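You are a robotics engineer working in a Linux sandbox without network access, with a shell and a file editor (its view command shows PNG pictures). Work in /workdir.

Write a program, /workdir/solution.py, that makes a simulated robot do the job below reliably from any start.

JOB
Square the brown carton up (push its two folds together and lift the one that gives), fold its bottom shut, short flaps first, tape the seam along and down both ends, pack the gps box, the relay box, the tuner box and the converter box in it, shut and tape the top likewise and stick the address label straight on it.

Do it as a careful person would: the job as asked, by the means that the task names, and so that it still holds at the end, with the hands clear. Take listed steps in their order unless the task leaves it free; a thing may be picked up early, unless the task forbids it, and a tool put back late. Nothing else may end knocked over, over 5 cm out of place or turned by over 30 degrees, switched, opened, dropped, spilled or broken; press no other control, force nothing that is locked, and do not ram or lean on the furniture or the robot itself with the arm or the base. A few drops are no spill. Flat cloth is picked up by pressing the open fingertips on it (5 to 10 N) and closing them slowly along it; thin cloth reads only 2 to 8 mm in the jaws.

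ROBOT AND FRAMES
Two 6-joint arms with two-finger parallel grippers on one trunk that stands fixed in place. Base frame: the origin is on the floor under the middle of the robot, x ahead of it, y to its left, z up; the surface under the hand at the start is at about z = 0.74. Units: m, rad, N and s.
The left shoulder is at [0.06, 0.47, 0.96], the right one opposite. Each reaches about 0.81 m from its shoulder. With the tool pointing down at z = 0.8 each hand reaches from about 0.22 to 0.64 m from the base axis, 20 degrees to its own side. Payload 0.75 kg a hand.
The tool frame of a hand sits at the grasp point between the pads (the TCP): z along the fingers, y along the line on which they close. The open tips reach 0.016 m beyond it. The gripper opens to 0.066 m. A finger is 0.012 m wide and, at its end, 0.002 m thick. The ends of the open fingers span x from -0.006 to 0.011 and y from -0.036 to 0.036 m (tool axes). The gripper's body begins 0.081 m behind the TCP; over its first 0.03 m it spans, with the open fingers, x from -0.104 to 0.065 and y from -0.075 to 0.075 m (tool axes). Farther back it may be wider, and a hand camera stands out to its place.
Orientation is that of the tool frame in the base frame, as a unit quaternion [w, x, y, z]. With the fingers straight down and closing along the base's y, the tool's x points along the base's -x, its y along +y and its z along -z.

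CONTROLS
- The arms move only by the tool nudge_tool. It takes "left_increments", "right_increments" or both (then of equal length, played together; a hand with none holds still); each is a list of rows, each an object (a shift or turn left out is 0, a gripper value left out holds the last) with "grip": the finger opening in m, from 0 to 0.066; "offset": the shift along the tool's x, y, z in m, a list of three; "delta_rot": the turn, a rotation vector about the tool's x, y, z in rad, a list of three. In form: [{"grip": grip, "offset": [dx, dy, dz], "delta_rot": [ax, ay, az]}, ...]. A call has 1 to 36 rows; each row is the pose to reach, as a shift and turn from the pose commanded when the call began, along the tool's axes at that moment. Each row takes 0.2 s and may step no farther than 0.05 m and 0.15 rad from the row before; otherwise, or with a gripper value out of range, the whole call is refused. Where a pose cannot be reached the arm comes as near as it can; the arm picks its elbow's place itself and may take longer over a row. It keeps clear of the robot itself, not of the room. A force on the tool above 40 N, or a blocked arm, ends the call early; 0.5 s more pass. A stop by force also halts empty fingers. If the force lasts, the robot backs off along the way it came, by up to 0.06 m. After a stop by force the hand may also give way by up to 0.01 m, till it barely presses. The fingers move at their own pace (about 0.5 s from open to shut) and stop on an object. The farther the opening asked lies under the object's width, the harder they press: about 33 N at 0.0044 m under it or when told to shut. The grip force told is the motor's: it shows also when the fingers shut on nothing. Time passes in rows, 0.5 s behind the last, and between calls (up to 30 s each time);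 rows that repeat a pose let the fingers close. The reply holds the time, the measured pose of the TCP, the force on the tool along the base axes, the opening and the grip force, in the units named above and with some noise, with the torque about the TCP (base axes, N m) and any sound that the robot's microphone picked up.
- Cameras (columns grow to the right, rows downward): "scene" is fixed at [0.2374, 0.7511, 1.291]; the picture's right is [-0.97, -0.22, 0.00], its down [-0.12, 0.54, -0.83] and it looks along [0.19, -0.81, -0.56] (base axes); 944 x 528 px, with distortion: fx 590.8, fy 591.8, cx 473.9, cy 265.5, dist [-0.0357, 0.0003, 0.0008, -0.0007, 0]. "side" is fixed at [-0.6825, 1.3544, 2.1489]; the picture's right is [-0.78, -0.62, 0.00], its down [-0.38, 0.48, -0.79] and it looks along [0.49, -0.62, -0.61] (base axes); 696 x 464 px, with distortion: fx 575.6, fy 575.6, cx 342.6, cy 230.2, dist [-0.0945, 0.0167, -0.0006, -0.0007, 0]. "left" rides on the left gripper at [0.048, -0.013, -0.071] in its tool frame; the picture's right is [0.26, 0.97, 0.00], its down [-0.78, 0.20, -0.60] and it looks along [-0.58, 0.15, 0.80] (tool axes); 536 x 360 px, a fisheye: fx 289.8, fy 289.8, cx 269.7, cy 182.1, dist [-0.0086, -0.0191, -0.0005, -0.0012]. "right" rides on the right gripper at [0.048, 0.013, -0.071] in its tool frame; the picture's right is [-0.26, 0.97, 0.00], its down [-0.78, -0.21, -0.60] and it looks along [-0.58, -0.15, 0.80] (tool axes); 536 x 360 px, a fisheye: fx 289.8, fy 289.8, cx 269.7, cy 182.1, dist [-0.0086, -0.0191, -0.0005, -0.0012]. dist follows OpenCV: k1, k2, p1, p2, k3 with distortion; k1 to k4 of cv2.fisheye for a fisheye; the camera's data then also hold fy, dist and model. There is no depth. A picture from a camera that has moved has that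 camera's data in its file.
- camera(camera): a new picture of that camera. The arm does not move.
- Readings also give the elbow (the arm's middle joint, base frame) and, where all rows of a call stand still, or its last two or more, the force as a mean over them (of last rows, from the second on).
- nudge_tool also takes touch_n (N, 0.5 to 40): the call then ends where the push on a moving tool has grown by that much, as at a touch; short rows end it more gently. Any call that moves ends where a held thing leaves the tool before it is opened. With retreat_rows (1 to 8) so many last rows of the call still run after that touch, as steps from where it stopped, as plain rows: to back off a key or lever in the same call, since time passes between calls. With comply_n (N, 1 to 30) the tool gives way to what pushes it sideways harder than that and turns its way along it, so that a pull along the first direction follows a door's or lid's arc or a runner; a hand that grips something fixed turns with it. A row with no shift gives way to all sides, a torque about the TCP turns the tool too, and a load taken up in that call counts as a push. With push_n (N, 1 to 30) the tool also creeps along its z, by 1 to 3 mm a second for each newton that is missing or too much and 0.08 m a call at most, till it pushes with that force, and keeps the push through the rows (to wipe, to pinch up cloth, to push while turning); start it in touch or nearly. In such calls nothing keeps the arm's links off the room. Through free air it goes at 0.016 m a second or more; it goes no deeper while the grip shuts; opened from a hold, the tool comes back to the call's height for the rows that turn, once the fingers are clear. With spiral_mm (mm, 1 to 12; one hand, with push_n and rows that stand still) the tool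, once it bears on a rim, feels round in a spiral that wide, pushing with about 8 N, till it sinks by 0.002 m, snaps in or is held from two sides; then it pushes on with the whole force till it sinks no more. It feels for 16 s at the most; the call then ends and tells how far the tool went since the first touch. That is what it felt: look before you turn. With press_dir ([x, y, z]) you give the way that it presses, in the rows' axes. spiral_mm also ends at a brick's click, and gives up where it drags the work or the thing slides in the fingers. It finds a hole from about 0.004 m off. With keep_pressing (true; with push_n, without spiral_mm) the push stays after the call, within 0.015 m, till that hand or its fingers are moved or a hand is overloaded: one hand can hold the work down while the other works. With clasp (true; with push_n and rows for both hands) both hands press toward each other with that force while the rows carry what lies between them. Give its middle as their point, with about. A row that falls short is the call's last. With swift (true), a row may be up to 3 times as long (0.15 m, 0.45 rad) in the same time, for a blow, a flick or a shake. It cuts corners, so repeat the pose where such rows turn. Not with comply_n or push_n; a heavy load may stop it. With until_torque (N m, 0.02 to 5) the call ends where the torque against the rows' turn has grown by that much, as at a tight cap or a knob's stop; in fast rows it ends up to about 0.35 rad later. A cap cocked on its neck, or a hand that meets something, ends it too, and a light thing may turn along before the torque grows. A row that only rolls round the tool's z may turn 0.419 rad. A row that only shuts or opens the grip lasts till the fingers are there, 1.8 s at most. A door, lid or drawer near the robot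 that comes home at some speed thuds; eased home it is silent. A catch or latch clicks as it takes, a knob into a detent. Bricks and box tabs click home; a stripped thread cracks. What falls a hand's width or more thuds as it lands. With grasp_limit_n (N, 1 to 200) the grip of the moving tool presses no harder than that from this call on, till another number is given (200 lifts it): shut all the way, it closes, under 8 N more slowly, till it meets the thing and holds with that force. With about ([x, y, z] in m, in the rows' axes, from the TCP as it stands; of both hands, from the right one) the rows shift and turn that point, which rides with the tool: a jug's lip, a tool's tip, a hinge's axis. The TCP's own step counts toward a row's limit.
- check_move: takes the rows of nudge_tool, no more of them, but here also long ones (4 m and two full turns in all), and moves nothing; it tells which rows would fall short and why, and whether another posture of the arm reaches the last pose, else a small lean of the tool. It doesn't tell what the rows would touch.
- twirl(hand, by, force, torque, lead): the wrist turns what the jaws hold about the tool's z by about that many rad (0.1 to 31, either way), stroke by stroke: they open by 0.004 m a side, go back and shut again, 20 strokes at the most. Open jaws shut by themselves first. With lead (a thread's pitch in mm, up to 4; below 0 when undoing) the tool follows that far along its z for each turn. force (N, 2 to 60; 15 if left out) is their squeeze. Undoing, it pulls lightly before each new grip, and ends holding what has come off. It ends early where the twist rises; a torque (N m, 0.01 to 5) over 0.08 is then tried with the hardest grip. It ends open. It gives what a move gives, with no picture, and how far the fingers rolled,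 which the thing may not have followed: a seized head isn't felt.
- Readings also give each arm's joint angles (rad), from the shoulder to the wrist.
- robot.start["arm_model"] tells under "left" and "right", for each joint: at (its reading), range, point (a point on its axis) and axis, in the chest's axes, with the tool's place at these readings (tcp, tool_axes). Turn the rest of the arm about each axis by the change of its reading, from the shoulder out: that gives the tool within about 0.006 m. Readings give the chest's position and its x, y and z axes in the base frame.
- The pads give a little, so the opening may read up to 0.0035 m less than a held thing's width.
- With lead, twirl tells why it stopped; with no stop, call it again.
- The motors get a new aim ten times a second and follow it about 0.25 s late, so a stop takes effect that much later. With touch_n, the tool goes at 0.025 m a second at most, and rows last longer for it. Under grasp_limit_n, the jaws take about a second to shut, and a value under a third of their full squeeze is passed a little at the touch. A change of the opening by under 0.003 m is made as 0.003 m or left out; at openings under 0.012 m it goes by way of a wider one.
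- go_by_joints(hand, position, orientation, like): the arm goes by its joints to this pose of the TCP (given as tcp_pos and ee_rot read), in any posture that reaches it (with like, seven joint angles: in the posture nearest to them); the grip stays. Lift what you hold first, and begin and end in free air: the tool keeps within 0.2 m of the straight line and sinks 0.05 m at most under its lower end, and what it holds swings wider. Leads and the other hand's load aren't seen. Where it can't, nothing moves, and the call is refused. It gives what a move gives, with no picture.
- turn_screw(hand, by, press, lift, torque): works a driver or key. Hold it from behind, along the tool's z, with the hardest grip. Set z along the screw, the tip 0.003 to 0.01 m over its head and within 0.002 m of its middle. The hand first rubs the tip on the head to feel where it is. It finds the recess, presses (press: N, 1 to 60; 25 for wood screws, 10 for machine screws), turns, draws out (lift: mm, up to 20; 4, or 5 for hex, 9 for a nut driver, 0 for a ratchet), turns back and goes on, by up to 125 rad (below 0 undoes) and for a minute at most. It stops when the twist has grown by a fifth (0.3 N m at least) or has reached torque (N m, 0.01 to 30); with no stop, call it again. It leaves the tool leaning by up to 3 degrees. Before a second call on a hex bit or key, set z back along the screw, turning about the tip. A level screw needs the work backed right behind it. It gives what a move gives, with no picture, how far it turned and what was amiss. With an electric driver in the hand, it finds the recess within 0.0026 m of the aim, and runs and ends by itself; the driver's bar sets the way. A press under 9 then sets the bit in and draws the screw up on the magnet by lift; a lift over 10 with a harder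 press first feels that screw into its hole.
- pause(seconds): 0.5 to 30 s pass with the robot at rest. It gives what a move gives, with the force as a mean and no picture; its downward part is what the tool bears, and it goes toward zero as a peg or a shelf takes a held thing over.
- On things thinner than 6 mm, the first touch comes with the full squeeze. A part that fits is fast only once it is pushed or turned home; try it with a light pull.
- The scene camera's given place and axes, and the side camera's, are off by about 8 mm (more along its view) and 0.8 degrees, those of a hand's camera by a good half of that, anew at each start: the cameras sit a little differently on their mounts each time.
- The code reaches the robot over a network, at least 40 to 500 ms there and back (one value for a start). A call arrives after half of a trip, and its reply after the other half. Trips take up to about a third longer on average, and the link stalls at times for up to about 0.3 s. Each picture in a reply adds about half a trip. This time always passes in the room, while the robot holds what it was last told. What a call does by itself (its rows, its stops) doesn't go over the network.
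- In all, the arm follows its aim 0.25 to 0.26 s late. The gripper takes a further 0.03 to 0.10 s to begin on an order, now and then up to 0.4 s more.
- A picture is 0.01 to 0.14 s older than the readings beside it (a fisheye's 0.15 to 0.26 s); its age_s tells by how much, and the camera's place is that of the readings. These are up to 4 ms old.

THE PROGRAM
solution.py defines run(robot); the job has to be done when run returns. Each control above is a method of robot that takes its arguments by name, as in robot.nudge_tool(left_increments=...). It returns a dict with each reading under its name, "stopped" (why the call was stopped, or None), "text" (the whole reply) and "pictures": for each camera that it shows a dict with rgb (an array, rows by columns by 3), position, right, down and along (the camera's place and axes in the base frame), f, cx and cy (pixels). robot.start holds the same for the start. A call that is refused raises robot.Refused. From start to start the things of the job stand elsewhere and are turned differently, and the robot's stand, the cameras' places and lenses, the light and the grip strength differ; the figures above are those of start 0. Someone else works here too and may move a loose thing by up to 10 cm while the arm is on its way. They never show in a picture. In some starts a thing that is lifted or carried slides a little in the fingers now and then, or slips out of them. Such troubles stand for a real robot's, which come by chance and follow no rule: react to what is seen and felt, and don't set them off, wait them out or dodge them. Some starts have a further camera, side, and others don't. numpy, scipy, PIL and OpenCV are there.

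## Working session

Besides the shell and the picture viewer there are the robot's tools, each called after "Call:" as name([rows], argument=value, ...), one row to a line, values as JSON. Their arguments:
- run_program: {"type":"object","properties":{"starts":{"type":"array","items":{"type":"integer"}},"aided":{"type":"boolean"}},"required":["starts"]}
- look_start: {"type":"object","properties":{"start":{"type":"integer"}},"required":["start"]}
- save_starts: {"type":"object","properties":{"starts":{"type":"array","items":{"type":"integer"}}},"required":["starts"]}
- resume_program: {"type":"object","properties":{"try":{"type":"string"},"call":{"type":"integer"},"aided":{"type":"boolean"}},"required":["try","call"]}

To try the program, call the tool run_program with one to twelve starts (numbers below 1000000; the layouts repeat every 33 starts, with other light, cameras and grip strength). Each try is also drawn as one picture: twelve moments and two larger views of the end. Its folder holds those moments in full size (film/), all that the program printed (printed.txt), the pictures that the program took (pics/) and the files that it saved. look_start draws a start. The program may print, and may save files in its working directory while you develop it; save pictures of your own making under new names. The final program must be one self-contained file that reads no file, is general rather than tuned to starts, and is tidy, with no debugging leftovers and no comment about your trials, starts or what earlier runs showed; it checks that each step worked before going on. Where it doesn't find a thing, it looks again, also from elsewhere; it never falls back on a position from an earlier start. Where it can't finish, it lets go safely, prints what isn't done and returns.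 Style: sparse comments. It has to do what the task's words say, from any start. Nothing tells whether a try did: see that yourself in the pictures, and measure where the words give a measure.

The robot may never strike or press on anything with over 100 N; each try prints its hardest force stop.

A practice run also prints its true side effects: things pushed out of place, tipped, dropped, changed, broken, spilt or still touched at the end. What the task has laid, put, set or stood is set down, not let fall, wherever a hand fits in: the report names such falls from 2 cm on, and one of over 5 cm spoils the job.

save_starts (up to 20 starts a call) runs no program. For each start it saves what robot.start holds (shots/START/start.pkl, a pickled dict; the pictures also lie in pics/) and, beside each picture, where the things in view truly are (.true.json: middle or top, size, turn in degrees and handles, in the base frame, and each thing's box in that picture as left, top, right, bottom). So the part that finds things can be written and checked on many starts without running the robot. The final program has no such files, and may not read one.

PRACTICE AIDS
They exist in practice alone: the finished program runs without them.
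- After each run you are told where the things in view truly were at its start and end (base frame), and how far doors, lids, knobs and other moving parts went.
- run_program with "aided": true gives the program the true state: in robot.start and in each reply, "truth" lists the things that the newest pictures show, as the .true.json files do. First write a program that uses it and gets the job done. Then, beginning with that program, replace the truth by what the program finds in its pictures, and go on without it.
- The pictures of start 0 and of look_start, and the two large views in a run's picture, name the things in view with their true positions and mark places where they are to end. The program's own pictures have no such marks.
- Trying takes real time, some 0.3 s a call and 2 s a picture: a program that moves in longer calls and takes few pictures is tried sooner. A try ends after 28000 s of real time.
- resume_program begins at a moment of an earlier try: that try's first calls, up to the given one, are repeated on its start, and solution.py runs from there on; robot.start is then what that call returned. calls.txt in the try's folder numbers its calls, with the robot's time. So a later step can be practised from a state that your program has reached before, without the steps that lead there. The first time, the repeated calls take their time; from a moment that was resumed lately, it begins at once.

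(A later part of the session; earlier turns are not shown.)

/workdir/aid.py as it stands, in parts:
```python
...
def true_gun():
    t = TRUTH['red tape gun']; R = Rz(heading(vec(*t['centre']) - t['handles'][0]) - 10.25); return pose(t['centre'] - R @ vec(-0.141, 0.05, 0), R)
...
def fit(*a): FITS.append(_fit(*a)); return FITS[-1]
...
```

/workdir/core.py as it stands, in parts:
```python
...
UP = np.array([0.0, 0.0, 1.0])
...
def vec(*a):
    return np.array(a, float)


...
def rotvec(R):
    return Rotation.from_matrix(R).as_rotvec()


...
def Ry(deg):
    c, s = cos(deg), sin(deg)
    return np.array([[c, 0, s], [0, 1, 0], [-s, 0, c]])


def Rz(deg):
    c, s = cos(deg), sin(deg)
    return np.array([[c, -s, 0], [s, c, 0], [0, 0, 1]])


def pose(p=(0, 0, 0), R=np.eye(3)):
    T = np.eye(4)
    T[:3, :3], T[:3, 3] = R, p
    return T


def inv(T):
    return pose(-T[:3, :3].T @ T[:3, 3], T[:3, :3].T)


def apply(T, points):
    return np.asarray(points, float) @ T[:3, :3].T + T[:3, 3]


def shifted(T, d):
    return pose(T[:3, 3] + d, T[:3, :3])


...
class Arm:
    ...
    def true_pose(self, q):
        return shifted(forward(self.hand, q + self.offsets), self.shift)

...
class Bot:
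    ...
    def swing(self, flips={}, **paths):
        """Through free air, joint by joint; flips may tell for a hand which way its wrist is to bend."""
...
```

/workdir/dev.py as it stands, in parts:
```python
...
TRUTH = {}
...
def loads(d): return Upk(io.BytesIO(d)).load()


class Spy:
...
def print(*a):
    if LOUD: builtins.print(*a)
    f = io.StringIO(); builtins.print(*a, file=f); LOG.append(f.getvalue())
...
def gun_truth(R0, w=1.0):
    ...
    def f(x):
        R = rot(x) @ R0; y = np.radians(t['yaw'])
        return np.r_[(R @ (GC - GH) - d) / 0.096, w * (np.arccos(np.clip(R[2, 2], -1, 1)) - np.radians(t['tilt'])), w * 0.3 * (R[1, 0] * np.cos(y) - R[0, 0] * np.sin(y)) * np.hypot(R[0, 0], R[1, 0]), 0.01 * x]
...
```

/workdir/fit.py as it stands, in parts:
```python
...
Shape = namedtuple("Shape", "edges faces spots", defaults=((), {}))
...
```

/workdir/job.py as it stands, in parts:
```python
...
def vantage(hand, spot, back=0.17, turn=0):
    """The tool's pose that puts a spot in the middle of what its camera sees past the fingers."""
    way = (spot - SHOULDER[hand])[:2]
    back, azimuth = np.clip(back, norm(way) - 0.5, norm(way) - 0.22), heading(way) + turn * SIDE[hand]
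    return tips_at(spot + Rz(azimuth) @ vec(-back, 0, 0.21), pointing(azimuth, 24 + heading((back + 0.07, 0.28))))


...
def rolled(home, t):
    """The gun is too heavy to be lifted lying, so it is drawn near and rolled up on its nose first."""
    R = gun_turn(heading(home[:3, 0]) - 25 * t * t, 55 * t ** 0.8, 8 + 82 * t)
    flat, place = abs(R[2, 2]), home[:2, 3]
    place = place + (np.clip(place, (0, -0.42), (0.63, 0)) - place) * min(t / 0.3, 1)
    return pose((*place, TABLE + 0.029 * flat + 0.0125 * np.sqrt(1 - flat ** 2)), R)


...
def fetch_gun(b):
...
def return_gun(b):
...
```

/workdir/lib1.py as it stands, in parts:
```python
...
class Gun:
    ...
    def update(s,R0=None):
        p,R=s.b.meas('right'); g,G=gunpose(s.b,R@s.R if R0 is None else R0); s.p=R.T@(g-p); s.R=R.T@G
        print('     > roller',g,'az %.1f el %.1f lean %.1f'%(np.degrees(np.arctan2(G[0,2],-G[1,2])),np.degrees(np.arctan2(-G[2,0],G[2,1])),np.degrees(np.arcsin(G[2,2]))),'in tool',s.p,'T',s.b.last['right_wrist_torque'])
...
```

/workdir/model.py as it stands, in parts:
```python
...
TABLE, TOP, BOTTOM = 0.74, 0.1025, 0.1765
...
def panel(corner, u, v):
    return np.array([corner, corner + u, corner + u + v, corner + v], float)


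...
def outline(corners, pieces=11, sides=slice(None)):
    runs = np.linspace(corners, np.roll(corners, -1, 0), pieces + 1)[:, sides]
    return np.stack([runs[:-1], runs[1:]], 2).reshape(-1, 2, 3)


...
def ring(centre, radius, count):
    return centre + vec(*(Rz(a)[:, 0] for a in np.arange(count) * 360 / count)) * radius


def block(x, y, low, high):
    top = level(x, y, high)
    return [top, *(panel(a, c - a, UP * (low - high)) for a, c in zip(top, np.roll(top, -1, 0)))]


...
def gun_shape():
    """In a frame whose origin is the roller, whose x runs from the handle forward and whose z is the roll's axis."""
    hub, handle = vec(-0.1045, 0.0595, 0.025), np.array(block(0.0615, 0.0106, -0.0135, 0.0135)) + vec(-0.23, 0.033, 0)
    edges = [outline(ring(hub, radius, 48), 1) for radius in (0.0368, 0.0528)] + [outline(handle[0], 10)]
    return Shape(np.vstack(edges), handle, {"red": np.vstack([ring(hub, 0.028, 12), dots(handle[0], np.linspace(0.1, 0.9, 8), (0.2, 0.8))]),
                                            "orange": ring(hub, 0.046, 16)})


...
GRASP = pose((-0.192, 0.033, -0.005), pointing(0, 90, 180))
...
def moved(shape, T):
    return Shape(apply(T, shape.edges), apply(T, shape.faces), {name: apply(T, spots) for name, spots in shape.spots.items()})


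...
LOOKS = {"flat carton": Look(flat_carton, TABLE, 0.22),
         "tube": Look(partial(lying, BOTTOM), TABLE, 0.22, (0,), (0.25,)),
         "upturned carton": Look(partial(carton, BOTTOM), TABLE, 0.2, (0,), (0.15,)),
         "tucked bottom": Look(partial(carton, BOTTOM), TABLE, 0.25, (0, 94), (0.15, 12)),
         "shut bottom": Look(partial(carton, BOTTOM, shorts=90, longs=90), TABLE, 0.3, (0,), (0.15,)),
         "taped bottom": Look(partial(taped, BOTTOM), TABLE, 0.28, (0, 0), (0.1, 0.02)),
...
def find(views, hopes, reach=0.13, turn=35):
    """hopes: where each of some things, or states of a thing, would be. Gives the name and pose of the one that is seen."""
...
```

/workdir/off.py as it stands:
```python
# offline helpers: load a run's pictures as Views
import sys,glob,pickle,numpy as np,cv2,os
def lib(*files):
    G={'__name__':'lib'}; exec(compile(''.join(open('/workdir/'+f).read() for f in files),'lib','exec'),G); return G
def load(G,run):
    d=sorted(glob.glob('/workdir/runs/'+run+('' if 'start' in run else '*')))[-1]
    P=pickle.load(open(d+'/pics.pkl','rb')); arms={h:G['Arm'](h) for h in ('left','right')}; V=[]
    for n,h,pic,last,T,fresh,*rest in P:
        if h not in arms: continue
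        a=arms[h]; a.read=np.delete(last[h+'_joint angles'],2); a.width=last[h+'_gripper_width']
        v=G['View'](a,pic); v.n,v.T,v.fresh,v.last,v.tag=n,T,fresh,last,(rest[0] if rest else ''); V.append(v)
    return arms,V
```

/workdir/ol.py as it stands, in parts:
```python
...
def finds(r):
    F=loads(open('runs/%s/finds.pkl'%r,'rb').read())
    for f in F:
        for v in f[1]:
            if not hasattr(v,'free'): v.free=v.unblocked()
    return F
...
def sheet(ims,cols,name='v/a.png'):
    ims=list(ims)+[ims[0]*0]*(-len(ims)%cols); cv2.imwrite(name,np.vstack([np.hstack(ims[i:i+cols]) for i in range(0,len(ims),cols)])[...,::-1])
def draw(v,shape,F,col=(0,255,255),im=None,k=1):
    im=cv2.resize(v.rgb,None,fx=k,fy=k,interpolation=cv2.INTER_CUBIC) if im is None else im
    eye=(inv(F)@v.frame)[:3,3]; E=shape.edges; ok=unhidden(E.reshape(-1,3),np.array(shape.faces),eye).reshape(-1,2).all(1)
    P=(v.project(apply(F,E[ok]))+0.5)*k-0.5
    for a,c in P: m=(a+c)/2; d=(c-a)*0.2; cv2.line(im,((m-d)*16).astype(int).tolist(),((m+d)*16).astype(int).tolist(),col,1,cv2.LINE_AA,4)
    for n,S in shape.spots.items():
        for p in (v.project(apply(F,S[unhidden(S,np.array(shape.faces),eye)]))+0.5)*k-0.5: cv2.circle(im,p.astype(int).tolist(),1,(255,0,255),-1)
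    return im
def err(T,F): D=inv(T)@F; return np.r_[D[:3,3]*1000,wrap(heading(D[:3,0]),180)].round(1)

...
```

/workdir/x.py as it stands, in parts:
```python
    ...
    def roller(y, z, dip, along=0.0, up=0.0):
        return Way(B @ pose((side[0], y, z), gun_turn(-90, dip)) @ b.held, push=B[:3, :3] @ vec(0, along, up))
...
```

Call:
resume_program(try="132_start23", call=146, aided=true)

```text
start 23: the program ran to its end; ended at 369 s after 41 calls; force stops 0; side effects: pc carton back bottom is still touched; pc carton front bottom is still touched; pc gun is still touched; picture: runs/135_start23/film.png
truly, at the start (base frame, m): brown carton middle [0.362, 0.028, 0.742], turned -66.0 degrees; gps box middle [0.419, 0.431, 0.76], turned -136.0 degrees; brown carton inside top [0.321, 0.01, 0.818], turned -66.0 degrees; relay box middle [0.36, 0.363, 0.757], turned -136.0 degrees; tuner box middle [0.507, 0.345, 0.756], turned -136.0 degrees; converter box middle [0.445, 0.275, 0.762], turned -136.0 degrees; address label middle [0.327, -0.485, 0.815], turned -113.0 degrees; brown carton back wall middle [0.423, -0.109, 0.751], turned to 178.0 degrees (shut 90.0, open 0.0); brown carton back bottom flap middle [0.342, -0.145, 0.751], turned to 0.0 degrees (shut 90.0, open 0.0); brown carton front bottom flap middle [0.281, -0.008, 0.742], turned to 0.0 degrees (shut 90.0, open 0.0); brown carton left wall middle [0.348, 0.06, 0.748], turned to 2.0 degrees (shut 90.0, open 0.0); brown carton left bottom flap middle [0.27, 0.026, 0.748], turned to 0.0 degrees (shut 90.0, open 0.0); black order tray middle [0.434, 0.351, 0.747], turned -136.0 degrees; brown carton left top flap middle [0.426, 0.094, 0.748], turned to 0.0 degrees (shut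 90.0, open 0.0); brown carton back top flap middle [0.504, -0.073, 0.751], turned to 0.0 degrees (shut 90.0, open 0.0); brown carton front top flap middle [0.444, 0.064, 0.742], turned to 0.0 degrees (shut 90.0, open 0.0)
truly, at the end (base frame, m): brown carton middle [0.331, -0.1, 0.866], turned -45.0 degrees; gps box middle [0.419, 0.431, 0.76], turned -136.0 degrees; brown carton inside top [0.385, -0.046, 0.911], turned -45.0 degrees; relay box middle [0.36, 0.363, 0.757], turned -136.0 degrees; tuner box middle [0.507, 0.345, 0.756], turned -136.0 degrees; converter box middle [0.445, 0.275, 0.762], turned -136.0 degrees; brown carton left bottom flap middle [0.334, 0.003, 0.913], turned to 90.6 degrees (shut 90.0, open 0.0); brown carton back bottom flap middle [0.416, -0.022, 0.917], turned to 90.4 degrees (shut 90.0, open 0.0); brown carton front bottom flap middle [0.358, -0.073, 0.917], turned to 90.3 degrees (shut 90.0, open 0.0); brown carton left wall middle [0.308, 0.031, 0.866], turned to 87.9 degrees (shut 90.0, open 0.0); red tape gun middle [0.452, -0.115, 1.071], turned -39.0 degrees; brown carton back wall middle [0.443, 0.005, 0.866], turned to 92.1 degrees (shut 90.0, open 0.0); brown carton left top flap middle [0.308, 0.031, 0.781], turned to 0.0 degrees (shut 90.0, open 0.0); brown carton back top flap middle [0.441, 0.003, 0.778], turned to 4.0 degrees (shut 90.0, open 0.0); carton leaflet middle [0.727, 0.08, 0.873], turned -91.0 degrees; black order tray middle [0.434, 0.351, 0.747], turned -136.0 degrees
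truly, parts that move: brown carton back wall turns from 90 (shut) to 0 (open) degrees: 178 at the start, 92.1 to 178 on the way, 92.1 at the end; brown carton back bottom flap turns from 90 (shut) to 0 (open) degrees: 0 at the start, 0 to 90.4 on the way, 90.4 at the end; brown carton front bottom flap turns from 90 (shut) to 0 (open) degrees: 0 at the start, 0 to 90.3 on the way, 90.3 at the end; brown carton left wall turns from 90 (shut) to 0 (open) degrees: 2 at the start, 2 to 87.9 on the way, 87.9 at the end; brown carton left bottom flap turns from 90 (shut) to 0 (open) degrees: 0 at the start, 0 to 90.6 on the way, 90.6 at the end; brown carton left top flap turns from 90 (shut) to 0 (open) degrees: 0 at the start, 0 to 0 on the way, 0 at the end; brown carton back top flap turns from 90 (shut) to 0 (open) degrees: 0 at the start, 0 to 4.2 on the way, 4 at the end; brown carton front top flap turns from 90 (shut) to 0 (open) degrees: 0 at the start, 0 to 1.9 on the way, 1.9 at the end
hover 8,-127,46 el111 off 4,-8,-8 F-5,1,-5 c0,6 t90 w22.2 
hover 8,-135,37 el160 off 10,-4,-8 F-4,3,-3 c0,6 t90 w22.2 
at 1,-135,-41 el165 off 11,-5,-10 F-2,2,-1 c0,6 t90 w22.2 
EXTRA rip
on1 1,-126,-46 el165 off 12,-1,-9 F4,-6,-8 c-1,7 t90 w22.2 rip
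on3 3,-126,-45 el165 off 11,-2,-10 F3,-8,-8 c-1,7 t90 w22.2 
on4 4,-126,-43 el165 off 10,-3,-11 F4,-9,-8 c-1,7 t90 w22.2 
z-32 3,-126,-44 el163 off 12,0,-11 F3,-8,-8 c-1,7 t90 w22.2 
EXTRA rip
z-24 4,-126,-35 el163 off 12,2,-12 F3,-9,-8 c-1,7 t90 w22.2 rip
z-16 5,-126,-30 el163 off 12,3,-12 F3,-8,-8 c-1,7 t90 w22.2 
z-8 7,-126,-24 el162 off 12,3,-13 F2,-10,-8 c-1,7 t90 w22.2 
a15 7,-126,-19 el151 off 12,4,-16 F3,-9,-8 c-1,7 t90 w22.2 
EXTRA rip
a40 10,-126,-21 el130 off 9,4,-23 F3,-6,-7 c-1,7 t90 w22.2 rip
a65 13,-127,-16 el110 off 6,4,-25 F5,-5,-6 c-1,7 t90 w22.5 
a90 10,-125,-9 el91 off 3,-1,-23 F5,-2,-6 c-1,7 t90 w22.2 
y-96 10,-125,-9 el83 off 3,0,-25 F5,-5,-5 c-1,7 t90 w22.2 
EXTRA rip
y-84 9,-126,-10 el80 off 3,7,-25 F5,-5,-5 c-1,7 t90 w22.5 rip
y-72 9,-126,-10 el77 off 4,16,-25 F5,-6,-6 c-1,7 t90 w23.1 
y-60 8,-126,-9 el74 off 5,26,-24 F5,-6,-6 c-1,7 t90 w24.0 
MOVED 179 red tape gun [0.482, -0.146, 1.056] -30.0 [0.476, -0.14, 1.057] -33.0 0.06
y-48 8,-127,-9 el71 off 6,36,-23 F6,-6,-6 c-1,7 t90 w24.9 
y-36 8,-126,-9 el68 off 6,43,-25 F6,-6,-6 c0,8 t90 w25.8 
y-24 6,-126,-6 el66 off 6,50,-23 F5,-7,-5 c0,8 t90 w26.4 
y-12 3,-127,-4 el63 off 4,59,-21 F2,-7,-5 c0,8 t90 w27.3 
EXTRA rip
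y0 7,-123,6 el60 off 3,66,-21 F-2,-6,-1 c0,8 t90 w28.2 rip
mid [187 t368] l1,-4,1 F0,1,27 r-18,14,10 F3,-6,-2 | kbf=90 ktf=4 fbf=90 lbf=91 lw=88 331,-100,866 y-45 t90
```

```bash
cd /workdir && python3 - <<'E'
from ol import *
F=[f for f in finds('135_start23') if f[0]=='look']
print([(len(f[1]),f[2]) for f in F])
sheet([F[0][1][0].rgb,F[1][1][0].rgb,F[4][1][0].rgb,F[0][1][1].rgb,F[3][1][0].rgb,F[5][1][1].rgb],3)
E
```

```text
[(2, ('exp', 151)), (2, ('exp', 155)), (1, ('go', 158)), (1, ('exp', 163)), (2, ('exp', 174)), (2, ('exp', 186))]
```

View /workdir/v/a.png

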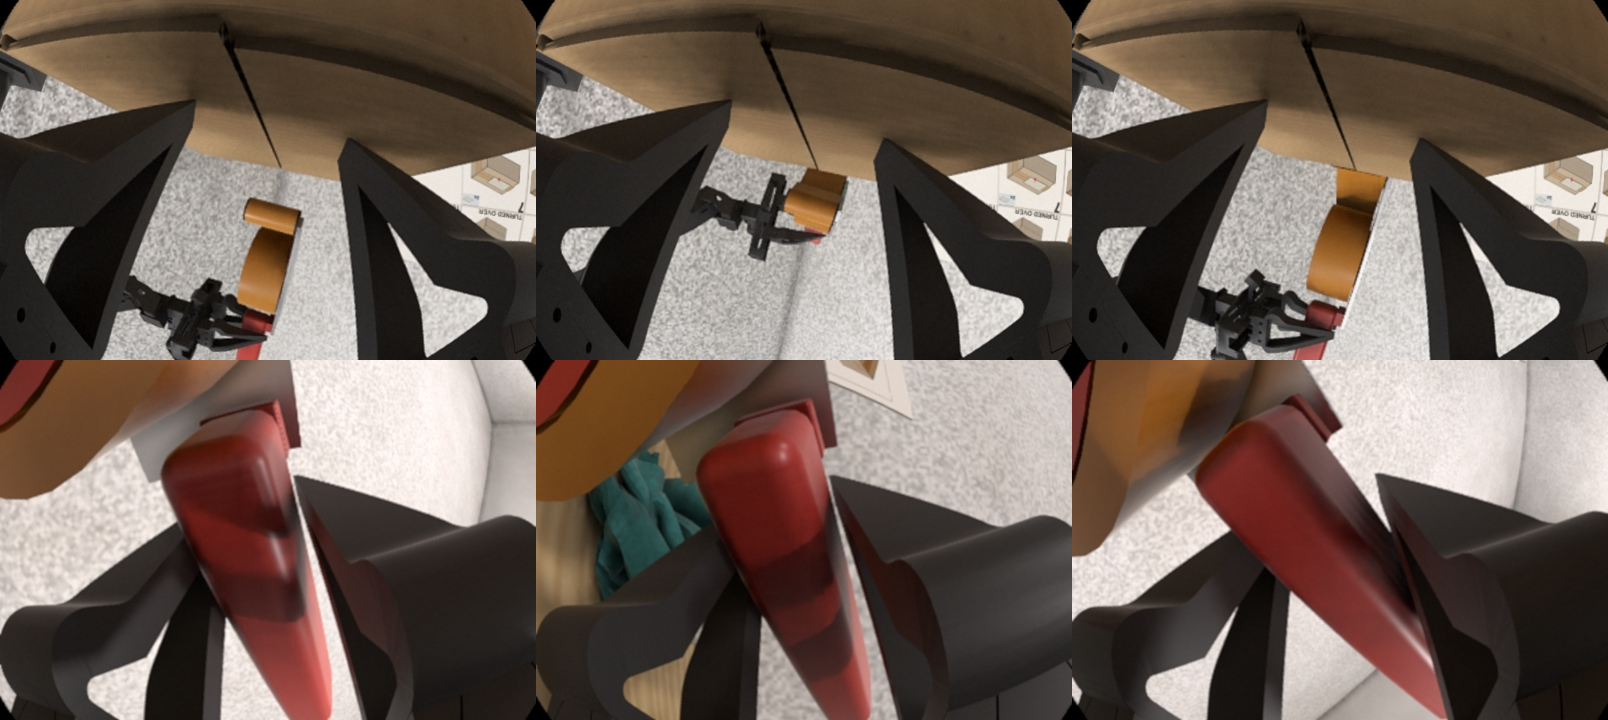

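```bash
cd /workdir && cat > t7.py <<'E'
from ol import *
F=[f for f in finds('135_start23') if f[0]=='look']
def in_hand2(slide,swivel,twist): return pose((slide,0,0),Rz(twist)@Ry(swivel))@inv(GRASP)
def gun2():
    hub, handle = vec(-0.1045, 0.0595, 0.025), np.array(block(0.0615, 0.0106, -0.0135, 0.0135)) + vec(-0.23, 0.033, 0)
    s=gun_shape(); 
    return Shape(np.vstack([s.edges,outline(ring(hub*vec(1,1,-1),0.0528,48),1),*[outline(h,10) for h in handle[1:]]]),s.faces,s.spots)
ims=[]
for f in [F[0],F[3],F[4],F[5]]:
    v=f[1][-1]; T=v.arm.true_pose(v.read)
    r=fit([v],lambda *a:moved(gun_shape(),in_hand2(*a)),T,(0.001,0.002,0.002,0.005,0.005,0.005,0.015,10,25),(0,0,0))
    print(r.form.round(3),r.support.round(2),((inv(T)@r.pose)[:3,3]*1000).round(1),((GRASP@inv(T)@r.pose@in_hand2(*r.form))[:3,3]*1000).round())
    ims.append(draw(v,moved(gun2(),in_hand2(*r.form)),r.pose,k=1.5))
sheet(ims,2)
E
time python3 t7.py
```

```text
[ 0.004 -2.102 -0.07 ] [0.51 0.58 0.09] [-0.3 -2.1 -0.1] [ 4.  3. -7.]
[ 0.003 -2.635 -1.304] [0.63 0.46 0.67] [ 0.4 -1.8  0.3] [ 4.  7. -9.]
[ 0.004 -0.42   2.745] [0.33 0.57 0.1 ] [ 0.1  2.  -0.7] [  2. -11.  -0.]
[-0.    -0.702 -7.646] [0.24 0.31 0.11] [0.1 3.1 0.5] [ 2. 23. -3.]
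real	0m2.058s
user	0m1.961s
sys	0m0.169s
```

View /workdir/v/a.png

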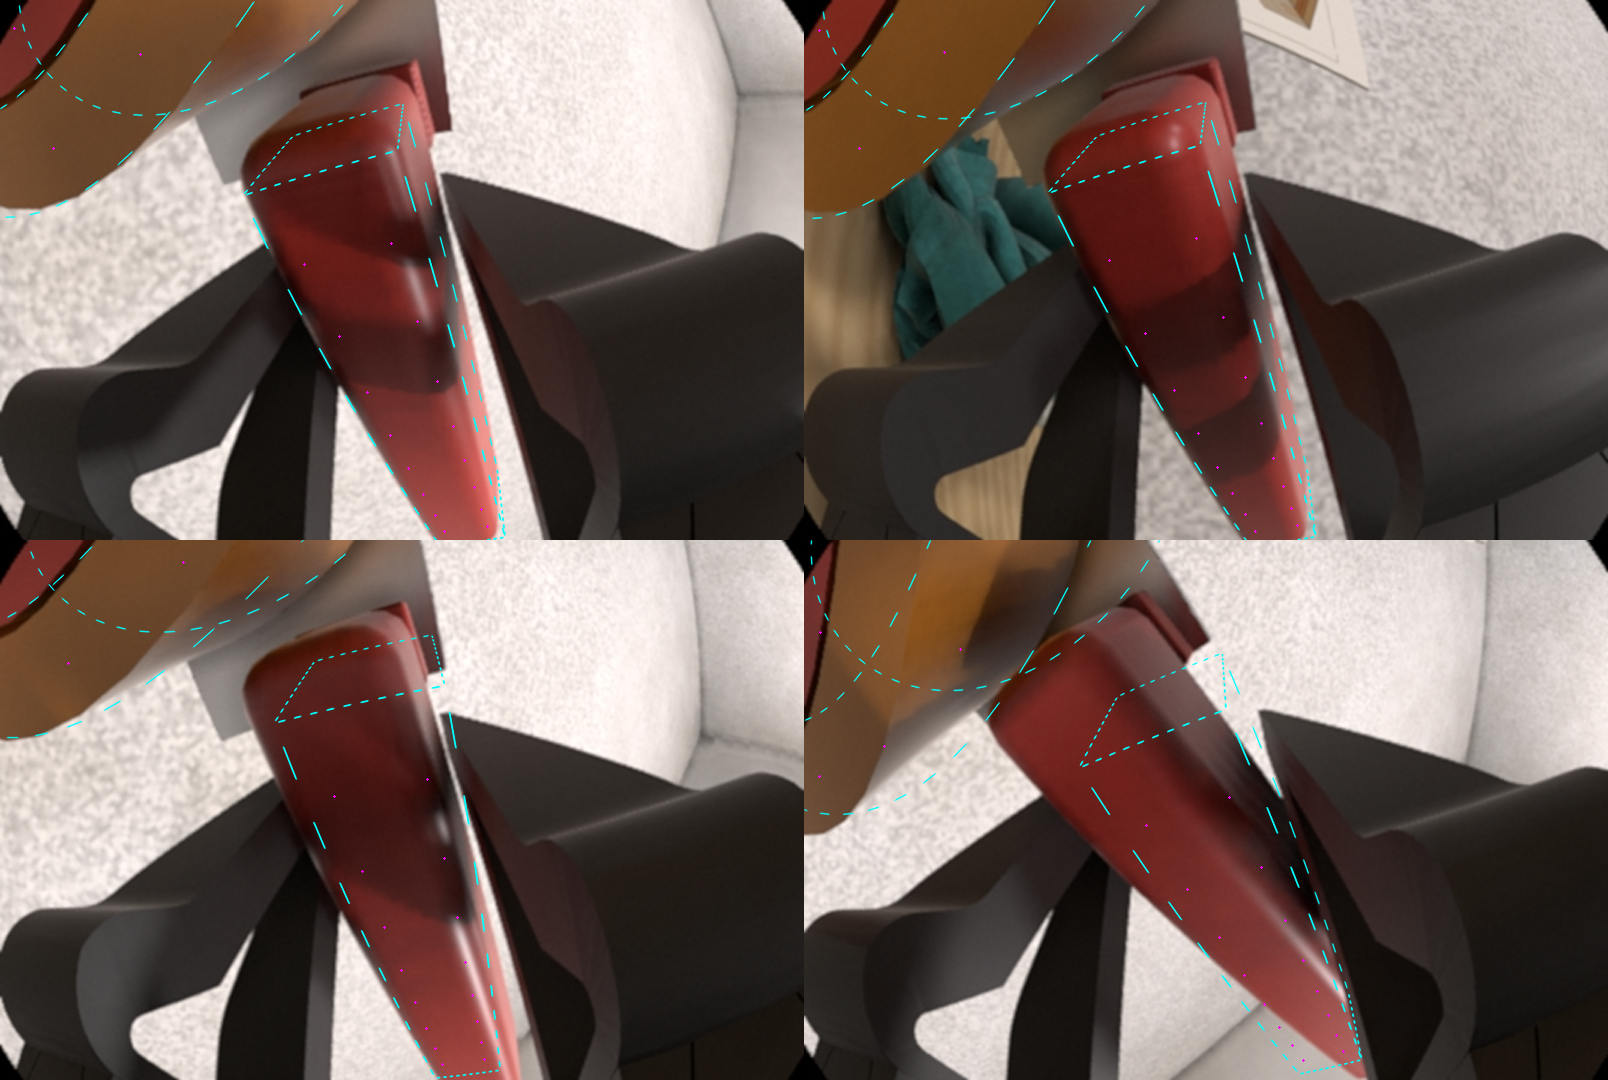

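```bash
cd /workdir && cat > t7.py <<'E'
from ol import *
F=[f for f in finds('135_start23') if f[0]=='look']
S=pickle.load(open('runs/132_start23/states.pkl','rb')); d=loads([e for e in S if e[0]==146][0][2]); C=d['carton']
def in_hand2(swivel,twist): return pose(R=Rz(twist)@Ry(swivel))@inv(GRASP)
def gun2():
    hub=vec(-0.1045, 0.0595, 0)
    roll=ring(hub,0.0528,24)[13:21]; roller=ring(0*hub,0.0125,8)[[6,7,0]]
    band=np.vstack([roll[:-1],np.linspace(roll[-1],roller[0],7),roller[1:]])
    handle=np.array(block(0.0615, 0.0106, -0.0135, 0.0135)) + vec(-0.23, 0.033, 0)
    edges=[outline(band+UP*z,1)[:-1] for z in (-0.0245,0.0245)]
    return Shape(np.vstack(edges),(),{'orange':np.vstack([band+UP*z for z in (-0.02,0.02)])})
ims=[]
for f in [F[0],F[1],F[4],F[5]]:
    v,r=f[1]; T=r.arm.true_pose(r.read)
    n,Cs=find([v],{'shut bottom':C},0.012,4); c=fit([v],LOOKS['shut bottom'].build,C,(0.012,0.012,0.003,0,0,0.07,0.1),(0,))
    print(n,c.support.round(2),err(C,c.pose),c.form)
    g=fit([v],lambda *a:moved(gun2(),in_hand2(*a)),T,(0.01,0.01,0.012,0,0,0,10,10),(0,0))
    print(g.form.round(1),g.support.round(2),((inv(T)@g.pose)[:3,3]*1000).round(1),'roller',((inv(shifted(c.pose,UP*BOTTOM))@g.pose@in_hand2(*g.form))[:3,3]*1000).round())
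    im=draw(v,moved(gun2(),in_hand2(*g.form)),g.pose,k=1.5); ims.append(draw(v,LOOKS['shut bottom'].build(*c.form),c.pose,(0,255,0),im,k=1.5))
sheet(ims,2)
E
time python3 t7.py
```

```text
shut bottom [0.58 0.88] [-3.8 -2.1  1.9 -0. ] [-0.0345]Traceback (most recent call last):
  File "/workdir/t7.py", line 17, in <module>
    g=fit([v],lambda *a:moved(gun2(),in_hand2(*a)),T,(0.01,0.01,0.012,0,0,0,10,10),(0,0))
  File "lib", line 718, in fit
  File "/workdir/t7.py", line 17, in <lambda>
    g=fit([v],lambda *a:moved(gun2(),in_hand2(*a)),T,(0.01,0.01,0.012,0,0,0,10,10),(0,0))
                        ~~~~~^^^^^^^^^^^^^^^^^^^^^
  File "lib", line 857, in moved
  File "lib", line 79, in apply
ValueError: matmul: Input operand 1 has a mismatch in its core dimension 0, with gufunc signature (n?,k),(k,m?)->(n?,m?) (size 3 is different from 0)

real	0m1.182s
user	0m1.272s
sys	0m0.071s
```

View /workdir/v/a.png

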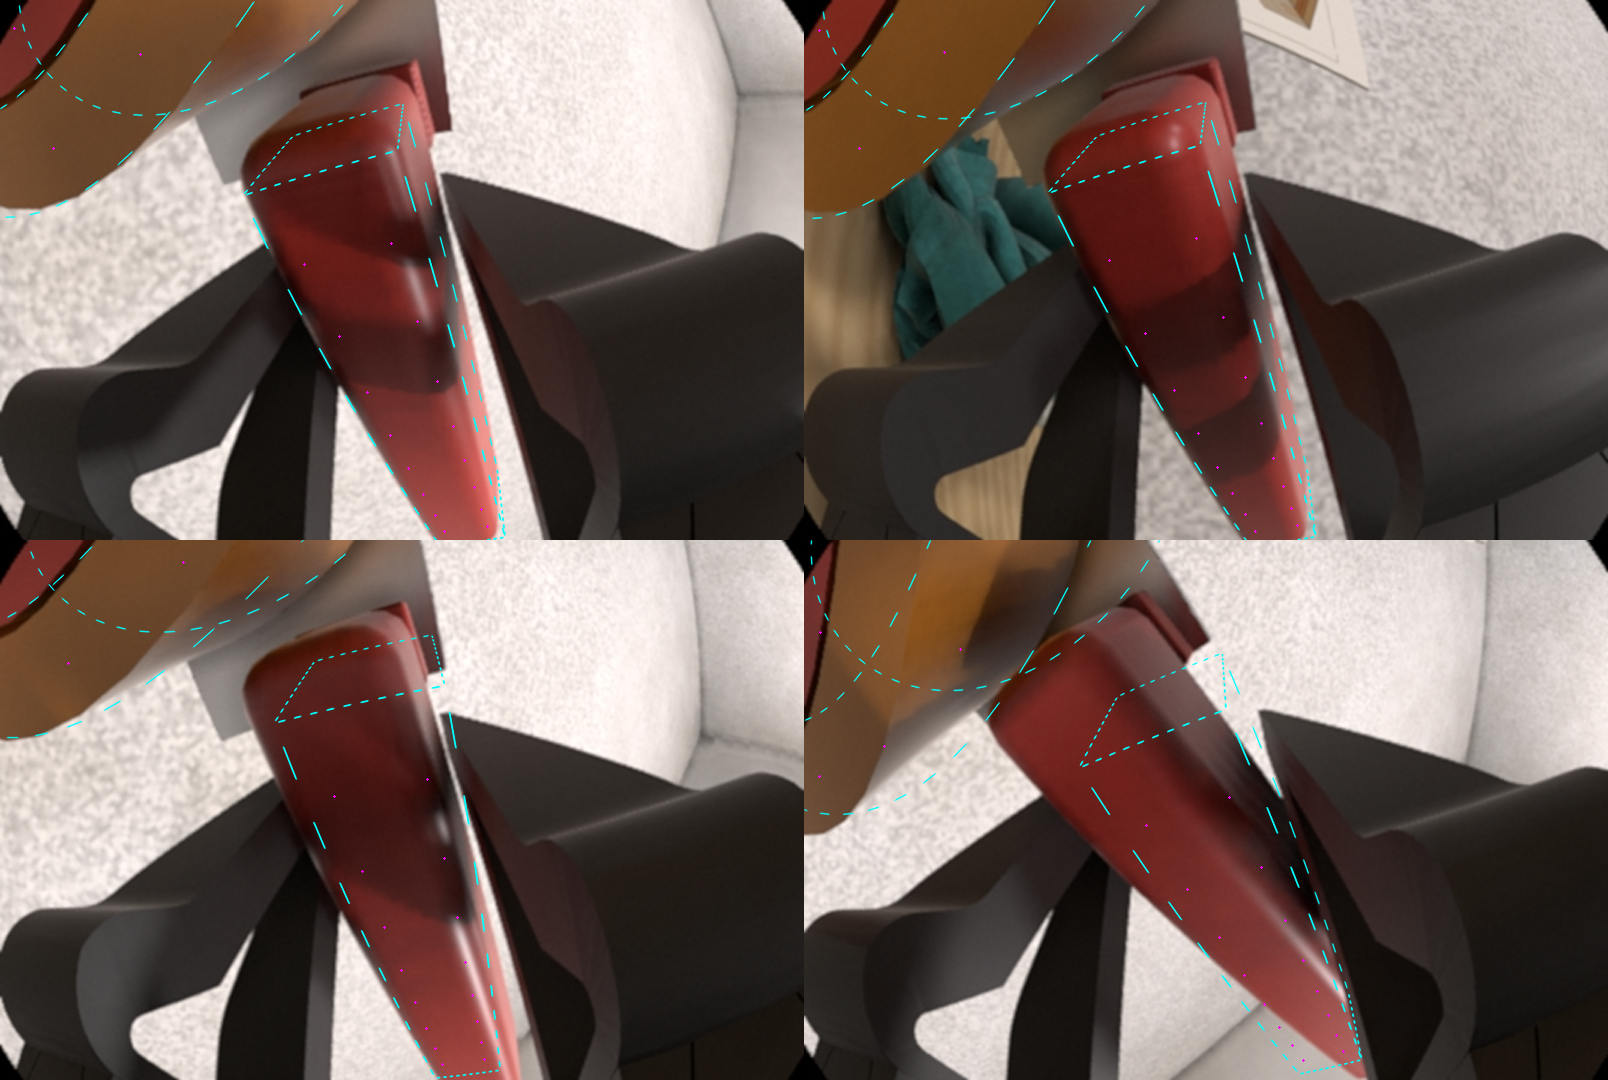

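```bash
cd /workdir && python3 - <<'E'
s=open('t7.py').read()
s=s.replace("Shape(np.vstack(edges),(),","Shape(np.vstack(edges),handle,")
s=s.replace("g=fit([v],lambda *a:moved(gun2(),in_hand2(*a)),T,","lid=apply(inv(T)@c.pose,[panel(vec(-0.08,-0.112,BOTTOM+0.002),vec(0.16,0,0),-UP*0.1)])\n    g=fit([v],lambda *a:moved(gun2(),in_hand2(*a))._replace(faces=lid),T,")
s=s.replace("k=1.5","k=1").replace("sheet(ims,2)","sheet([cv2.resize(i[100:,150:400],None,fx=1.5,fy=1.5) for i in ims],4)")
open('t7.py','w').write(s)
E
time python3 t7.py
```

```text
shut bottom [0.58 0.88] [-3.8 -2.1  1.9 -0. ] [-0.0345]
[-0.1  4.3] [0.79 0.61] [  3.9 -11.6  -5.9] roller [  -1. -125.   47.]
shut bottom [0.47 0.9 ] [-4.   0.5  1.7 -0.3] [0.003]
[-0.6 -5. ] [0.52 0.73] [ 3.  -0.2 -5.3] roller [   2. -141.   18.]
shut bottom [0.47 0.89] [-2.7  1.8  1.6 -0.1] [0.0084]
[-6.6 -7.4] [0.84 0.69] [ 2.6 -7.8 -4.9] roller [   6. -153.  -13.]
shut bottom [0.56 0.9 ] [-2.5 -1.   1.8 -0.1] [-0.0322]
[ 0.3 -9.2] [0.47 0.41] [-14.2  -6.8   5. ] roller [ -3. -81.  18.]
real	0m3.634s
user	0m3.567s
sys	0m0.167s
```

```bash
cd /workdir && python3 - <<'E'
import pickle
L=pickle.load(open('layouts.pkl','rb'))
for k in (0,1,6): print(L[k]['red tape gun'])
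E
for s in 9 6 23; do ./lg 132 $s 'find shut'; done; python3 - <<'E'
import cv2,numpy as np
a=cv2.imread('/workdir/v/a.png'); print(a.shape)
E
```

```text
{'name': 'red tape gun', 'centre': [0.39899999999999997, -0.388, 0.769], 'size': [0.307, 0.125, 0.058], 'yaw': -2.0, 'tilt': 0, 'foot_top_z': [0.74, 0.798], 'handles': [[0.305, -0.402, 0.769]]}
{'name': 'red tape gun', 'centre': [0.431, -0.304, 0.769], 'size': [0.307, 0.125, 0.058], 'yaw': -2.0, 'tilt': 0, 'foot_top_z': [0.74, 0.798], 'handles': [[0.337, -0.318, 0.769]], 'box': [-41, 50, -11, 133]}
{'name': 'red tape gun', 'centre': [0.614, -0.29, 0.769], 'size': [0.307, 0.125, 0.058], 'yaw': 3.0, 'tilt': 0, 'foot_top_z': [0.74, 0.798], 'handles': [[0.522, -0.312, 0.769]]}
 find shut bottom: ok (635 .57 .90) err -1,3,3 0.4;

 find shut bottom: ok (629 .58 .85) err 5,-3,0 1.7;

 find shut bottom: ok (739 .64 .84) err 0,-6,-1 -0.3; find shut top: ok (626 .70 .78) err -1,-10,-1 -0.3;

(390, 1500, 3)
```

View /workdir/v/a.png

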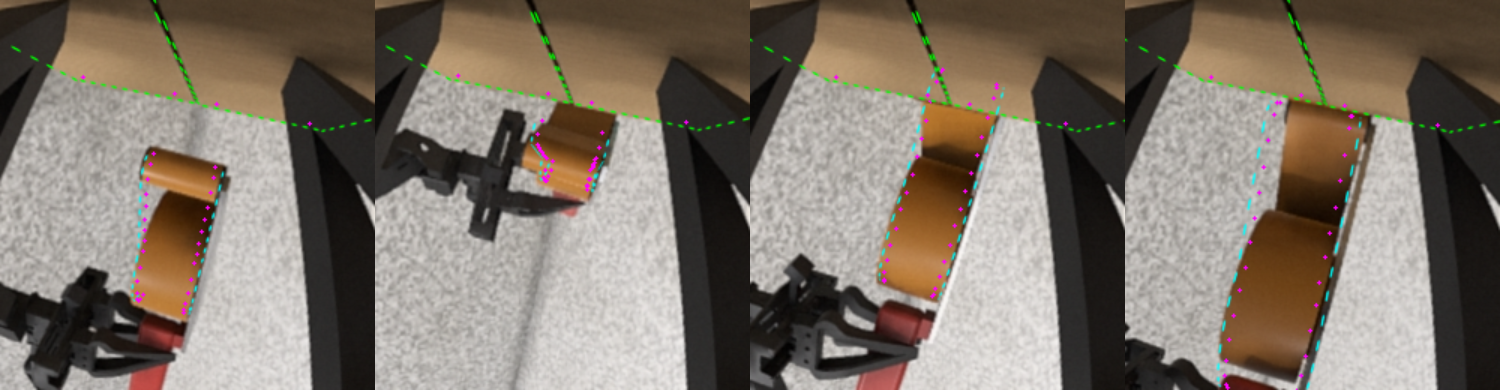

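```bash
cd /workdir && cat > t8.py <<'E'
from ol import *
import sys
for r in sys.argv[1:]:
  for f in finds(r):
    if f[0]=='look' and (f[2][0] in ('exp','go','tape')):
        v=f[1][-1]; T=v.arm.true_pose(v.read)@inv(GRASP); TRUTH.update(f[5]); t=TRUTH['red tape gun']
        o=[]
        for w in (0,1):
            G_=gun_truth(T[:3,:3],w); D=inv(T)@G_; o+=[(D[:3,3]*1000).round(),np.degrees(rotvec(D[:3,:3])).round(1)]
        print(r,f[2],'tilt',t['tilt'],'yaw',t['yaw'],'armtilt %.1f'%np.degrees(np.arccos(T[2,2])),*o)
E
python3 t8.py 135_start23 132_start9 132_start6 132_start23
```

```text
135_start23 ('exp', 151) tilt 93 yaw 133.0 armtilt 89.9 [ 4. -8. -8.] [-0.3  1.7 -0.8] [ 4. -7.  1.] [-7.7  0.5 -0.6]
135_start23 ('exp', 155) tilt 96 yaw 134.0 armtilt 90.3 [10. -4. -8.] [-0.2  1.2 -0.5] [10. -4. -1.] [-6.   0.2 -0.4]
135_start23 ('go', 158) tilt 96 yaw 135.0 armtilt 90.3 [ 12.  -3. -10.] [-0.3  1.5 -0.3] [12. -3. -2.] [-5.9  0.4 -0.2]
135_start23 ('exp', 163) tilt 96 yaw 133.0 armtilt 90.0 [ 11.  -1. -11.] [-0.3  1.8  0.2] [12. -1. -3.] [-6.   0.7  0.3]
135_start23 ('exp', 174) tilt 95 yaw 56.0 armtilt 87.9 [  2.   0. -25.] [-1.3  7.2  2.2] [  3.   1. -23.] [-2.2  7.1  2.2]
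135_start23 ('exp', 186) tilt 92 yaw -39.0 armtilt 88.8 [  4.  66. -22.] [-1.2  6.7 20.9] [  4.  66. -17.] [-4.9  5.2 21.1]
132_start9 ('tape', 160) tilt 93 yaw 133.0 armtilt 89.9 [ -2.   1. -18.] [-0.6  3.1  1. ] [ -2.   1. -16.] [-1.5  2.9  1. ]
132_start6 ('tape', 149) tilt 94 yaw 129.0 armtilt 90.1 [  7.   4. -13.] [-0.9  5.1  0.9] [  7.   4. -14.] [0.3 5.3 0.8]
132_start23 ('tape', 149) tilt 94 yaw 134.0 armtilt 89.7 [  6. -10. -10.] [-0.3  1.8 -1. ] [ 6. -9. -3.] [-5.5  0.9 -0.9]
132_start23 ('tape', 371) tilt 95 yaw 133.0 armtilt 90.2 [ 5. -8. -7.] [-0.3  1.7 -0.8] [ 6. -7.  1.] [-6.9  0.5 -0.7]
```

```bash
cd /workdir
sed -i 's/55 \* t \*\* 0.8, 8 + 82 \* t)/55 * t ** 0.8, 90 * t)/' job.py && cat > main.py <<'E'
@safe
def run(robot):
    b = Bot(Spy(robot))
    b.gun = true_gun(); b.swing(right=vantage("right", vec(0.4, -0.05, 0.9))); fetch_gun(b); return_gun(b)
E
./mk see.py cal.py fit.py model.py aid.py job.py main.py; LOW=-0.01 python3 dry.py $(seq 0 32) 2>&1 | cut -c1-170 | grep -B1 "^  " | head -40; python3 - <<'E'
import pickle,numpy as np
L=pickle.load(open('/workdir/layouts.pkl','rb'))
print([(k,*np.round(L[k]['red tape gun']['centre'][:2],2),int(L[k]['red tape gun']['yaw'])) for k in range(33)].__repr__().replace('np.float64','').replace('(0.','(.').replace(' ',''))
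E
```

```text
0 t7 l M8.5@0 q5 0.70@0 r M10.5@1 q5 1.06@1 ymin -0.42@4 gun 
   ['442,run', '1569,run', '1310,fetch_gun', '984,approach', '1307,stance', '282,swing', '296,move', '311,leg', '181,need'] sol.Failed: the right hand cannot reach [ 0.34
1 t7 l M8.5@0 q5 0.70@0 r M10.5@1 q5 1.06@1 ymin -0.40@4 gun 
   ['442,run', '1569,run', '1310,fetch_gun', '984,approach', '1307,stance', '282,swing', '296,move', '311,leg', '181,need'] sol.Failed: the right hand cannot reach [ 0.37
2 t7 l M8.5@0 q5 0.70@0 r M10.5@1 q5 1.06@1 ymin -0.43@4 gun 
   ['442,run', '1569,run', '1310,fetch_gun', '984,approach', '1307,stance', '282,swing', '296,move', '311,leg', '181,need'] sol.Failed: the right hand cannot reach [ 0.49
3 t7 l M8.5@0 q5 0.70@0 r M10.5@1 q5 1.06@1 ymin -0.42@4 gun 
   ['442,run', '1569,run', '1310,fetch_gun', '984,approach', '1307,stance', '282,swing', '296,move', '311,leg', '181,need'] sol.Failed: the right hand cannot reach [ 0.34
4 t7 l M8.5@0 q5 0.70@0 r M10.5@1 q5 1.06@1 ymin -0.41@4 gun 
   ['442,run', '1569,run', '1310,fetch_gun', '984,approach', '1307,stance', '282,swing', '296,move', '311,leg', '181,need'] sol.Failed: the right hand cannot reach [ 0.34
5 t7 l M8.5@0 q5 0.70@0 r M10.5@1 q5 1.06@1 ymin -0.41@4 gun 
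   ['442,run', '1569,run', '1310,fetch_gun', '984,approach', '1307,stance', '282,swing', '296,move', '311,leg', '181,need'] sol.Failed: the right hand cannot reach [ 0.38
6 t7 l M8.5@0 q5 0.70@0 r M10.5@1 q5 1.06@1 ymin -0.36@4 gun 
   ['442,run', '1569,run', '1310,fetch_gun', '984,approach', '1307,stance', '282,swing', '296,move', '311,leg', '181,need'] sol.Failed: the right hand cannot reach [ 0.56
7 t7 l M8.5@0 q5 0.70@0 r M10.5@1 q5 1.06@1 ymin -0.39@4 gun 
   ['442,run', '1569,run', '1310,fetch_gun', '984,approach', '1307,stance', '282,swing', '296,move', '311,leg', '181,need'] sol.Failed: the right hand cannot reach [ 0.39
8 t7 l M8.5@0 q5 0.70@0 r M10.5@1 q5 1.06@1 ymin -0.38@4 gun 
   ['442,run', '1569,run', '1310,fetch_gun', '984,approach', '1307,stance', '282,swing', '296,move', '311,leg', '181,need'] sol.Failed: the right hand cannot reach [ 0.49
9 t7 l M8.5@0 q5 0.70@0 r M10.5@1 q5 1.06@1 ymin -0.37@4 gun 
   ['442,run', '1569,run', '1310,fetch_gun', '984,approach', '1307,stance', '282,swing', '296,move', '311,leg', '181,need'] sol.Failed: the right hand cannot reach [ 0.50
10 t7 l M8.5@0 q5 0.70@0 r M10.5@1 q5 1.06@1 ymin -0.39@4 gun 
   ['442,run', '1569,run', '1310,fetch_gun', '984,approach', '1307,stance', '282,swing', '296,move', '311,leg', '181,need'] sol.Failed: the right hand cannot reach [ 0.34
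11 t7 l M8.5@0 q5 0.70@0 r M10.5@1 q5 1.06@1 ymin -0.41@4 gun 
   ['442,run', '1569,run', '1310,fetch_gun', '984,approach', '1307,stance', '282,swing', '296,move', '311,leg', '181,need'] sol.Failed: the right hand cannot reach [ 0.38
12 t7 l M8.5@0 q5 0.70@0 r M10.5@1 q5 1.06@1 ymin -0.41@4 gun 
   ['442,run', '1569,run', '1310,fetch_gun', '984,approach', '1307,stance', '282,swing', '296,move', '311,leg', '181,need'] sol.Failed: the right hand cannot reach [ 0.39
13 t7 l M8.5@0 q5 0.70@0 r M10.5@1 q5 1.06@1 ymin -0.42@4 gun 
   ['442,run', '1569,run', '1310,fetch_gun', '984,approach', '1307,stance', '282,swing', '296,move', '311,leg', '181,need'] sol.Failed: the right hand cannot reach [ 0.39
14 t7 l M8.5@0 q5 0.70@0 r M10.5@1 q5 1.06@1 ymin -0.41@4 gun 
   ['442,run', '1569,run', '1310,fetch_gun', '984,approach', '1307,stance', '282,swing', '296,move', '311,leg', '181,need'] sol.Failed: the right hand cannot reach [ 0.34
15 t7 l M8.5@0 q5 0.70@0 r M10.5@1 q5 1.06@1 ymin -0.44@4 gun 
   ['442,run', '1569,run', '1310,fetch_gun', '984,approach', '1307,stance', '282,swing', '296,move', '311,leg', '181,need'] sol.Failed: the right hand cannot reach [ 0.34
16 t7 l M8.5@0 q5 0.70@0 r M10.5@1 q5 1.06@1 ymin -0.39@4 gun 
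   ['442,run', '1569,run', '1310,fetch_gun', '984,approach', '1307,stance', '282,swing', '296,move', '311,leg', '181,need'] sol.Failed: the right hand cannot reach [ 0.41
17 t7 l M8.5@0 q5 0.70@0 r M10.5@1 q5 1.06@1 ymin -0.41@4 gun 
   ['442,run', '1569,run', '1310,fetch_gun', '984,approach', '1307,stance', '282,swing', '296,move', '311,leg', '181,need'] sol.Failed: the right hand cannot reach [ 0.41
18 t7 l M8.5@0 q5 0.70@0 r M10.5@1 q5 1.06@1 ymin -0.40@4 gun 
   ['442,run', '1569,run', '1310,fetch_gun', '984,approach', '1307,stance', '282,swing', '296,move', '311,leg', '181,need'] sol.Failed: the right hand cannot reach [ 0.34
19 t7 l M8.5@0 q5 0.70@0 r M10.5@1 q5 1.06@1 ymin -0.39@4 gun 
   ['442,run', '1569,run', '1310,fetch_gun', '984,approach', '1307,stance', '282,swing', '296,move', '311,leg', '181,need'] sol.Failed: the right hand cannot reach [ 0.34
[(0,(.4),(-0.39),-2),(1,(.43),(-0.3),-2),(2,(.54),(-0.41),-6),(3,(.4),(-0.39),-2),(4,(.4),(-0.37),-2),(5,(.44),(-0.33),0),(6,(.61),(-0.29),3),(7,(.45),(-0.29),-8),(8,(.55),(-0.3),1),(9,(.56),(-0.29),-7),(10,(.39),(-0.34),-2),(11,(.44),(-0.35),-2),(12,(.44),(-0.35),-2),(13,(.45),(-0.35),-2),(14,(.4),(-0.38),-2),(15,(.4),(-0.44),-2),(16,(.47),(-0.31),-2),(17,(.47),(-0.34),-2),(18,(.4),(-0.34),-2),(19,(.4),(-0.34),-2),(20,(.37),(-0.36),-2),(21,(.4),(-0.34),-2),(22,(.35),(-0.32),-2),(23,(.35),(-0.35),-2),(24,(.48),(-0.34),-2),(25,(.4),(-0.34),-2),(26,(.39),(-0.32),-2),(27,(.34),(-0.34),-2),(28,(.41),(-0.38),-2),(29,(.45),(-0.34),-2),(30,(.41),(-0.37),0),(31,(.38),(-0.34),-2),(32,(.46),(-0.33),-2)]
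```

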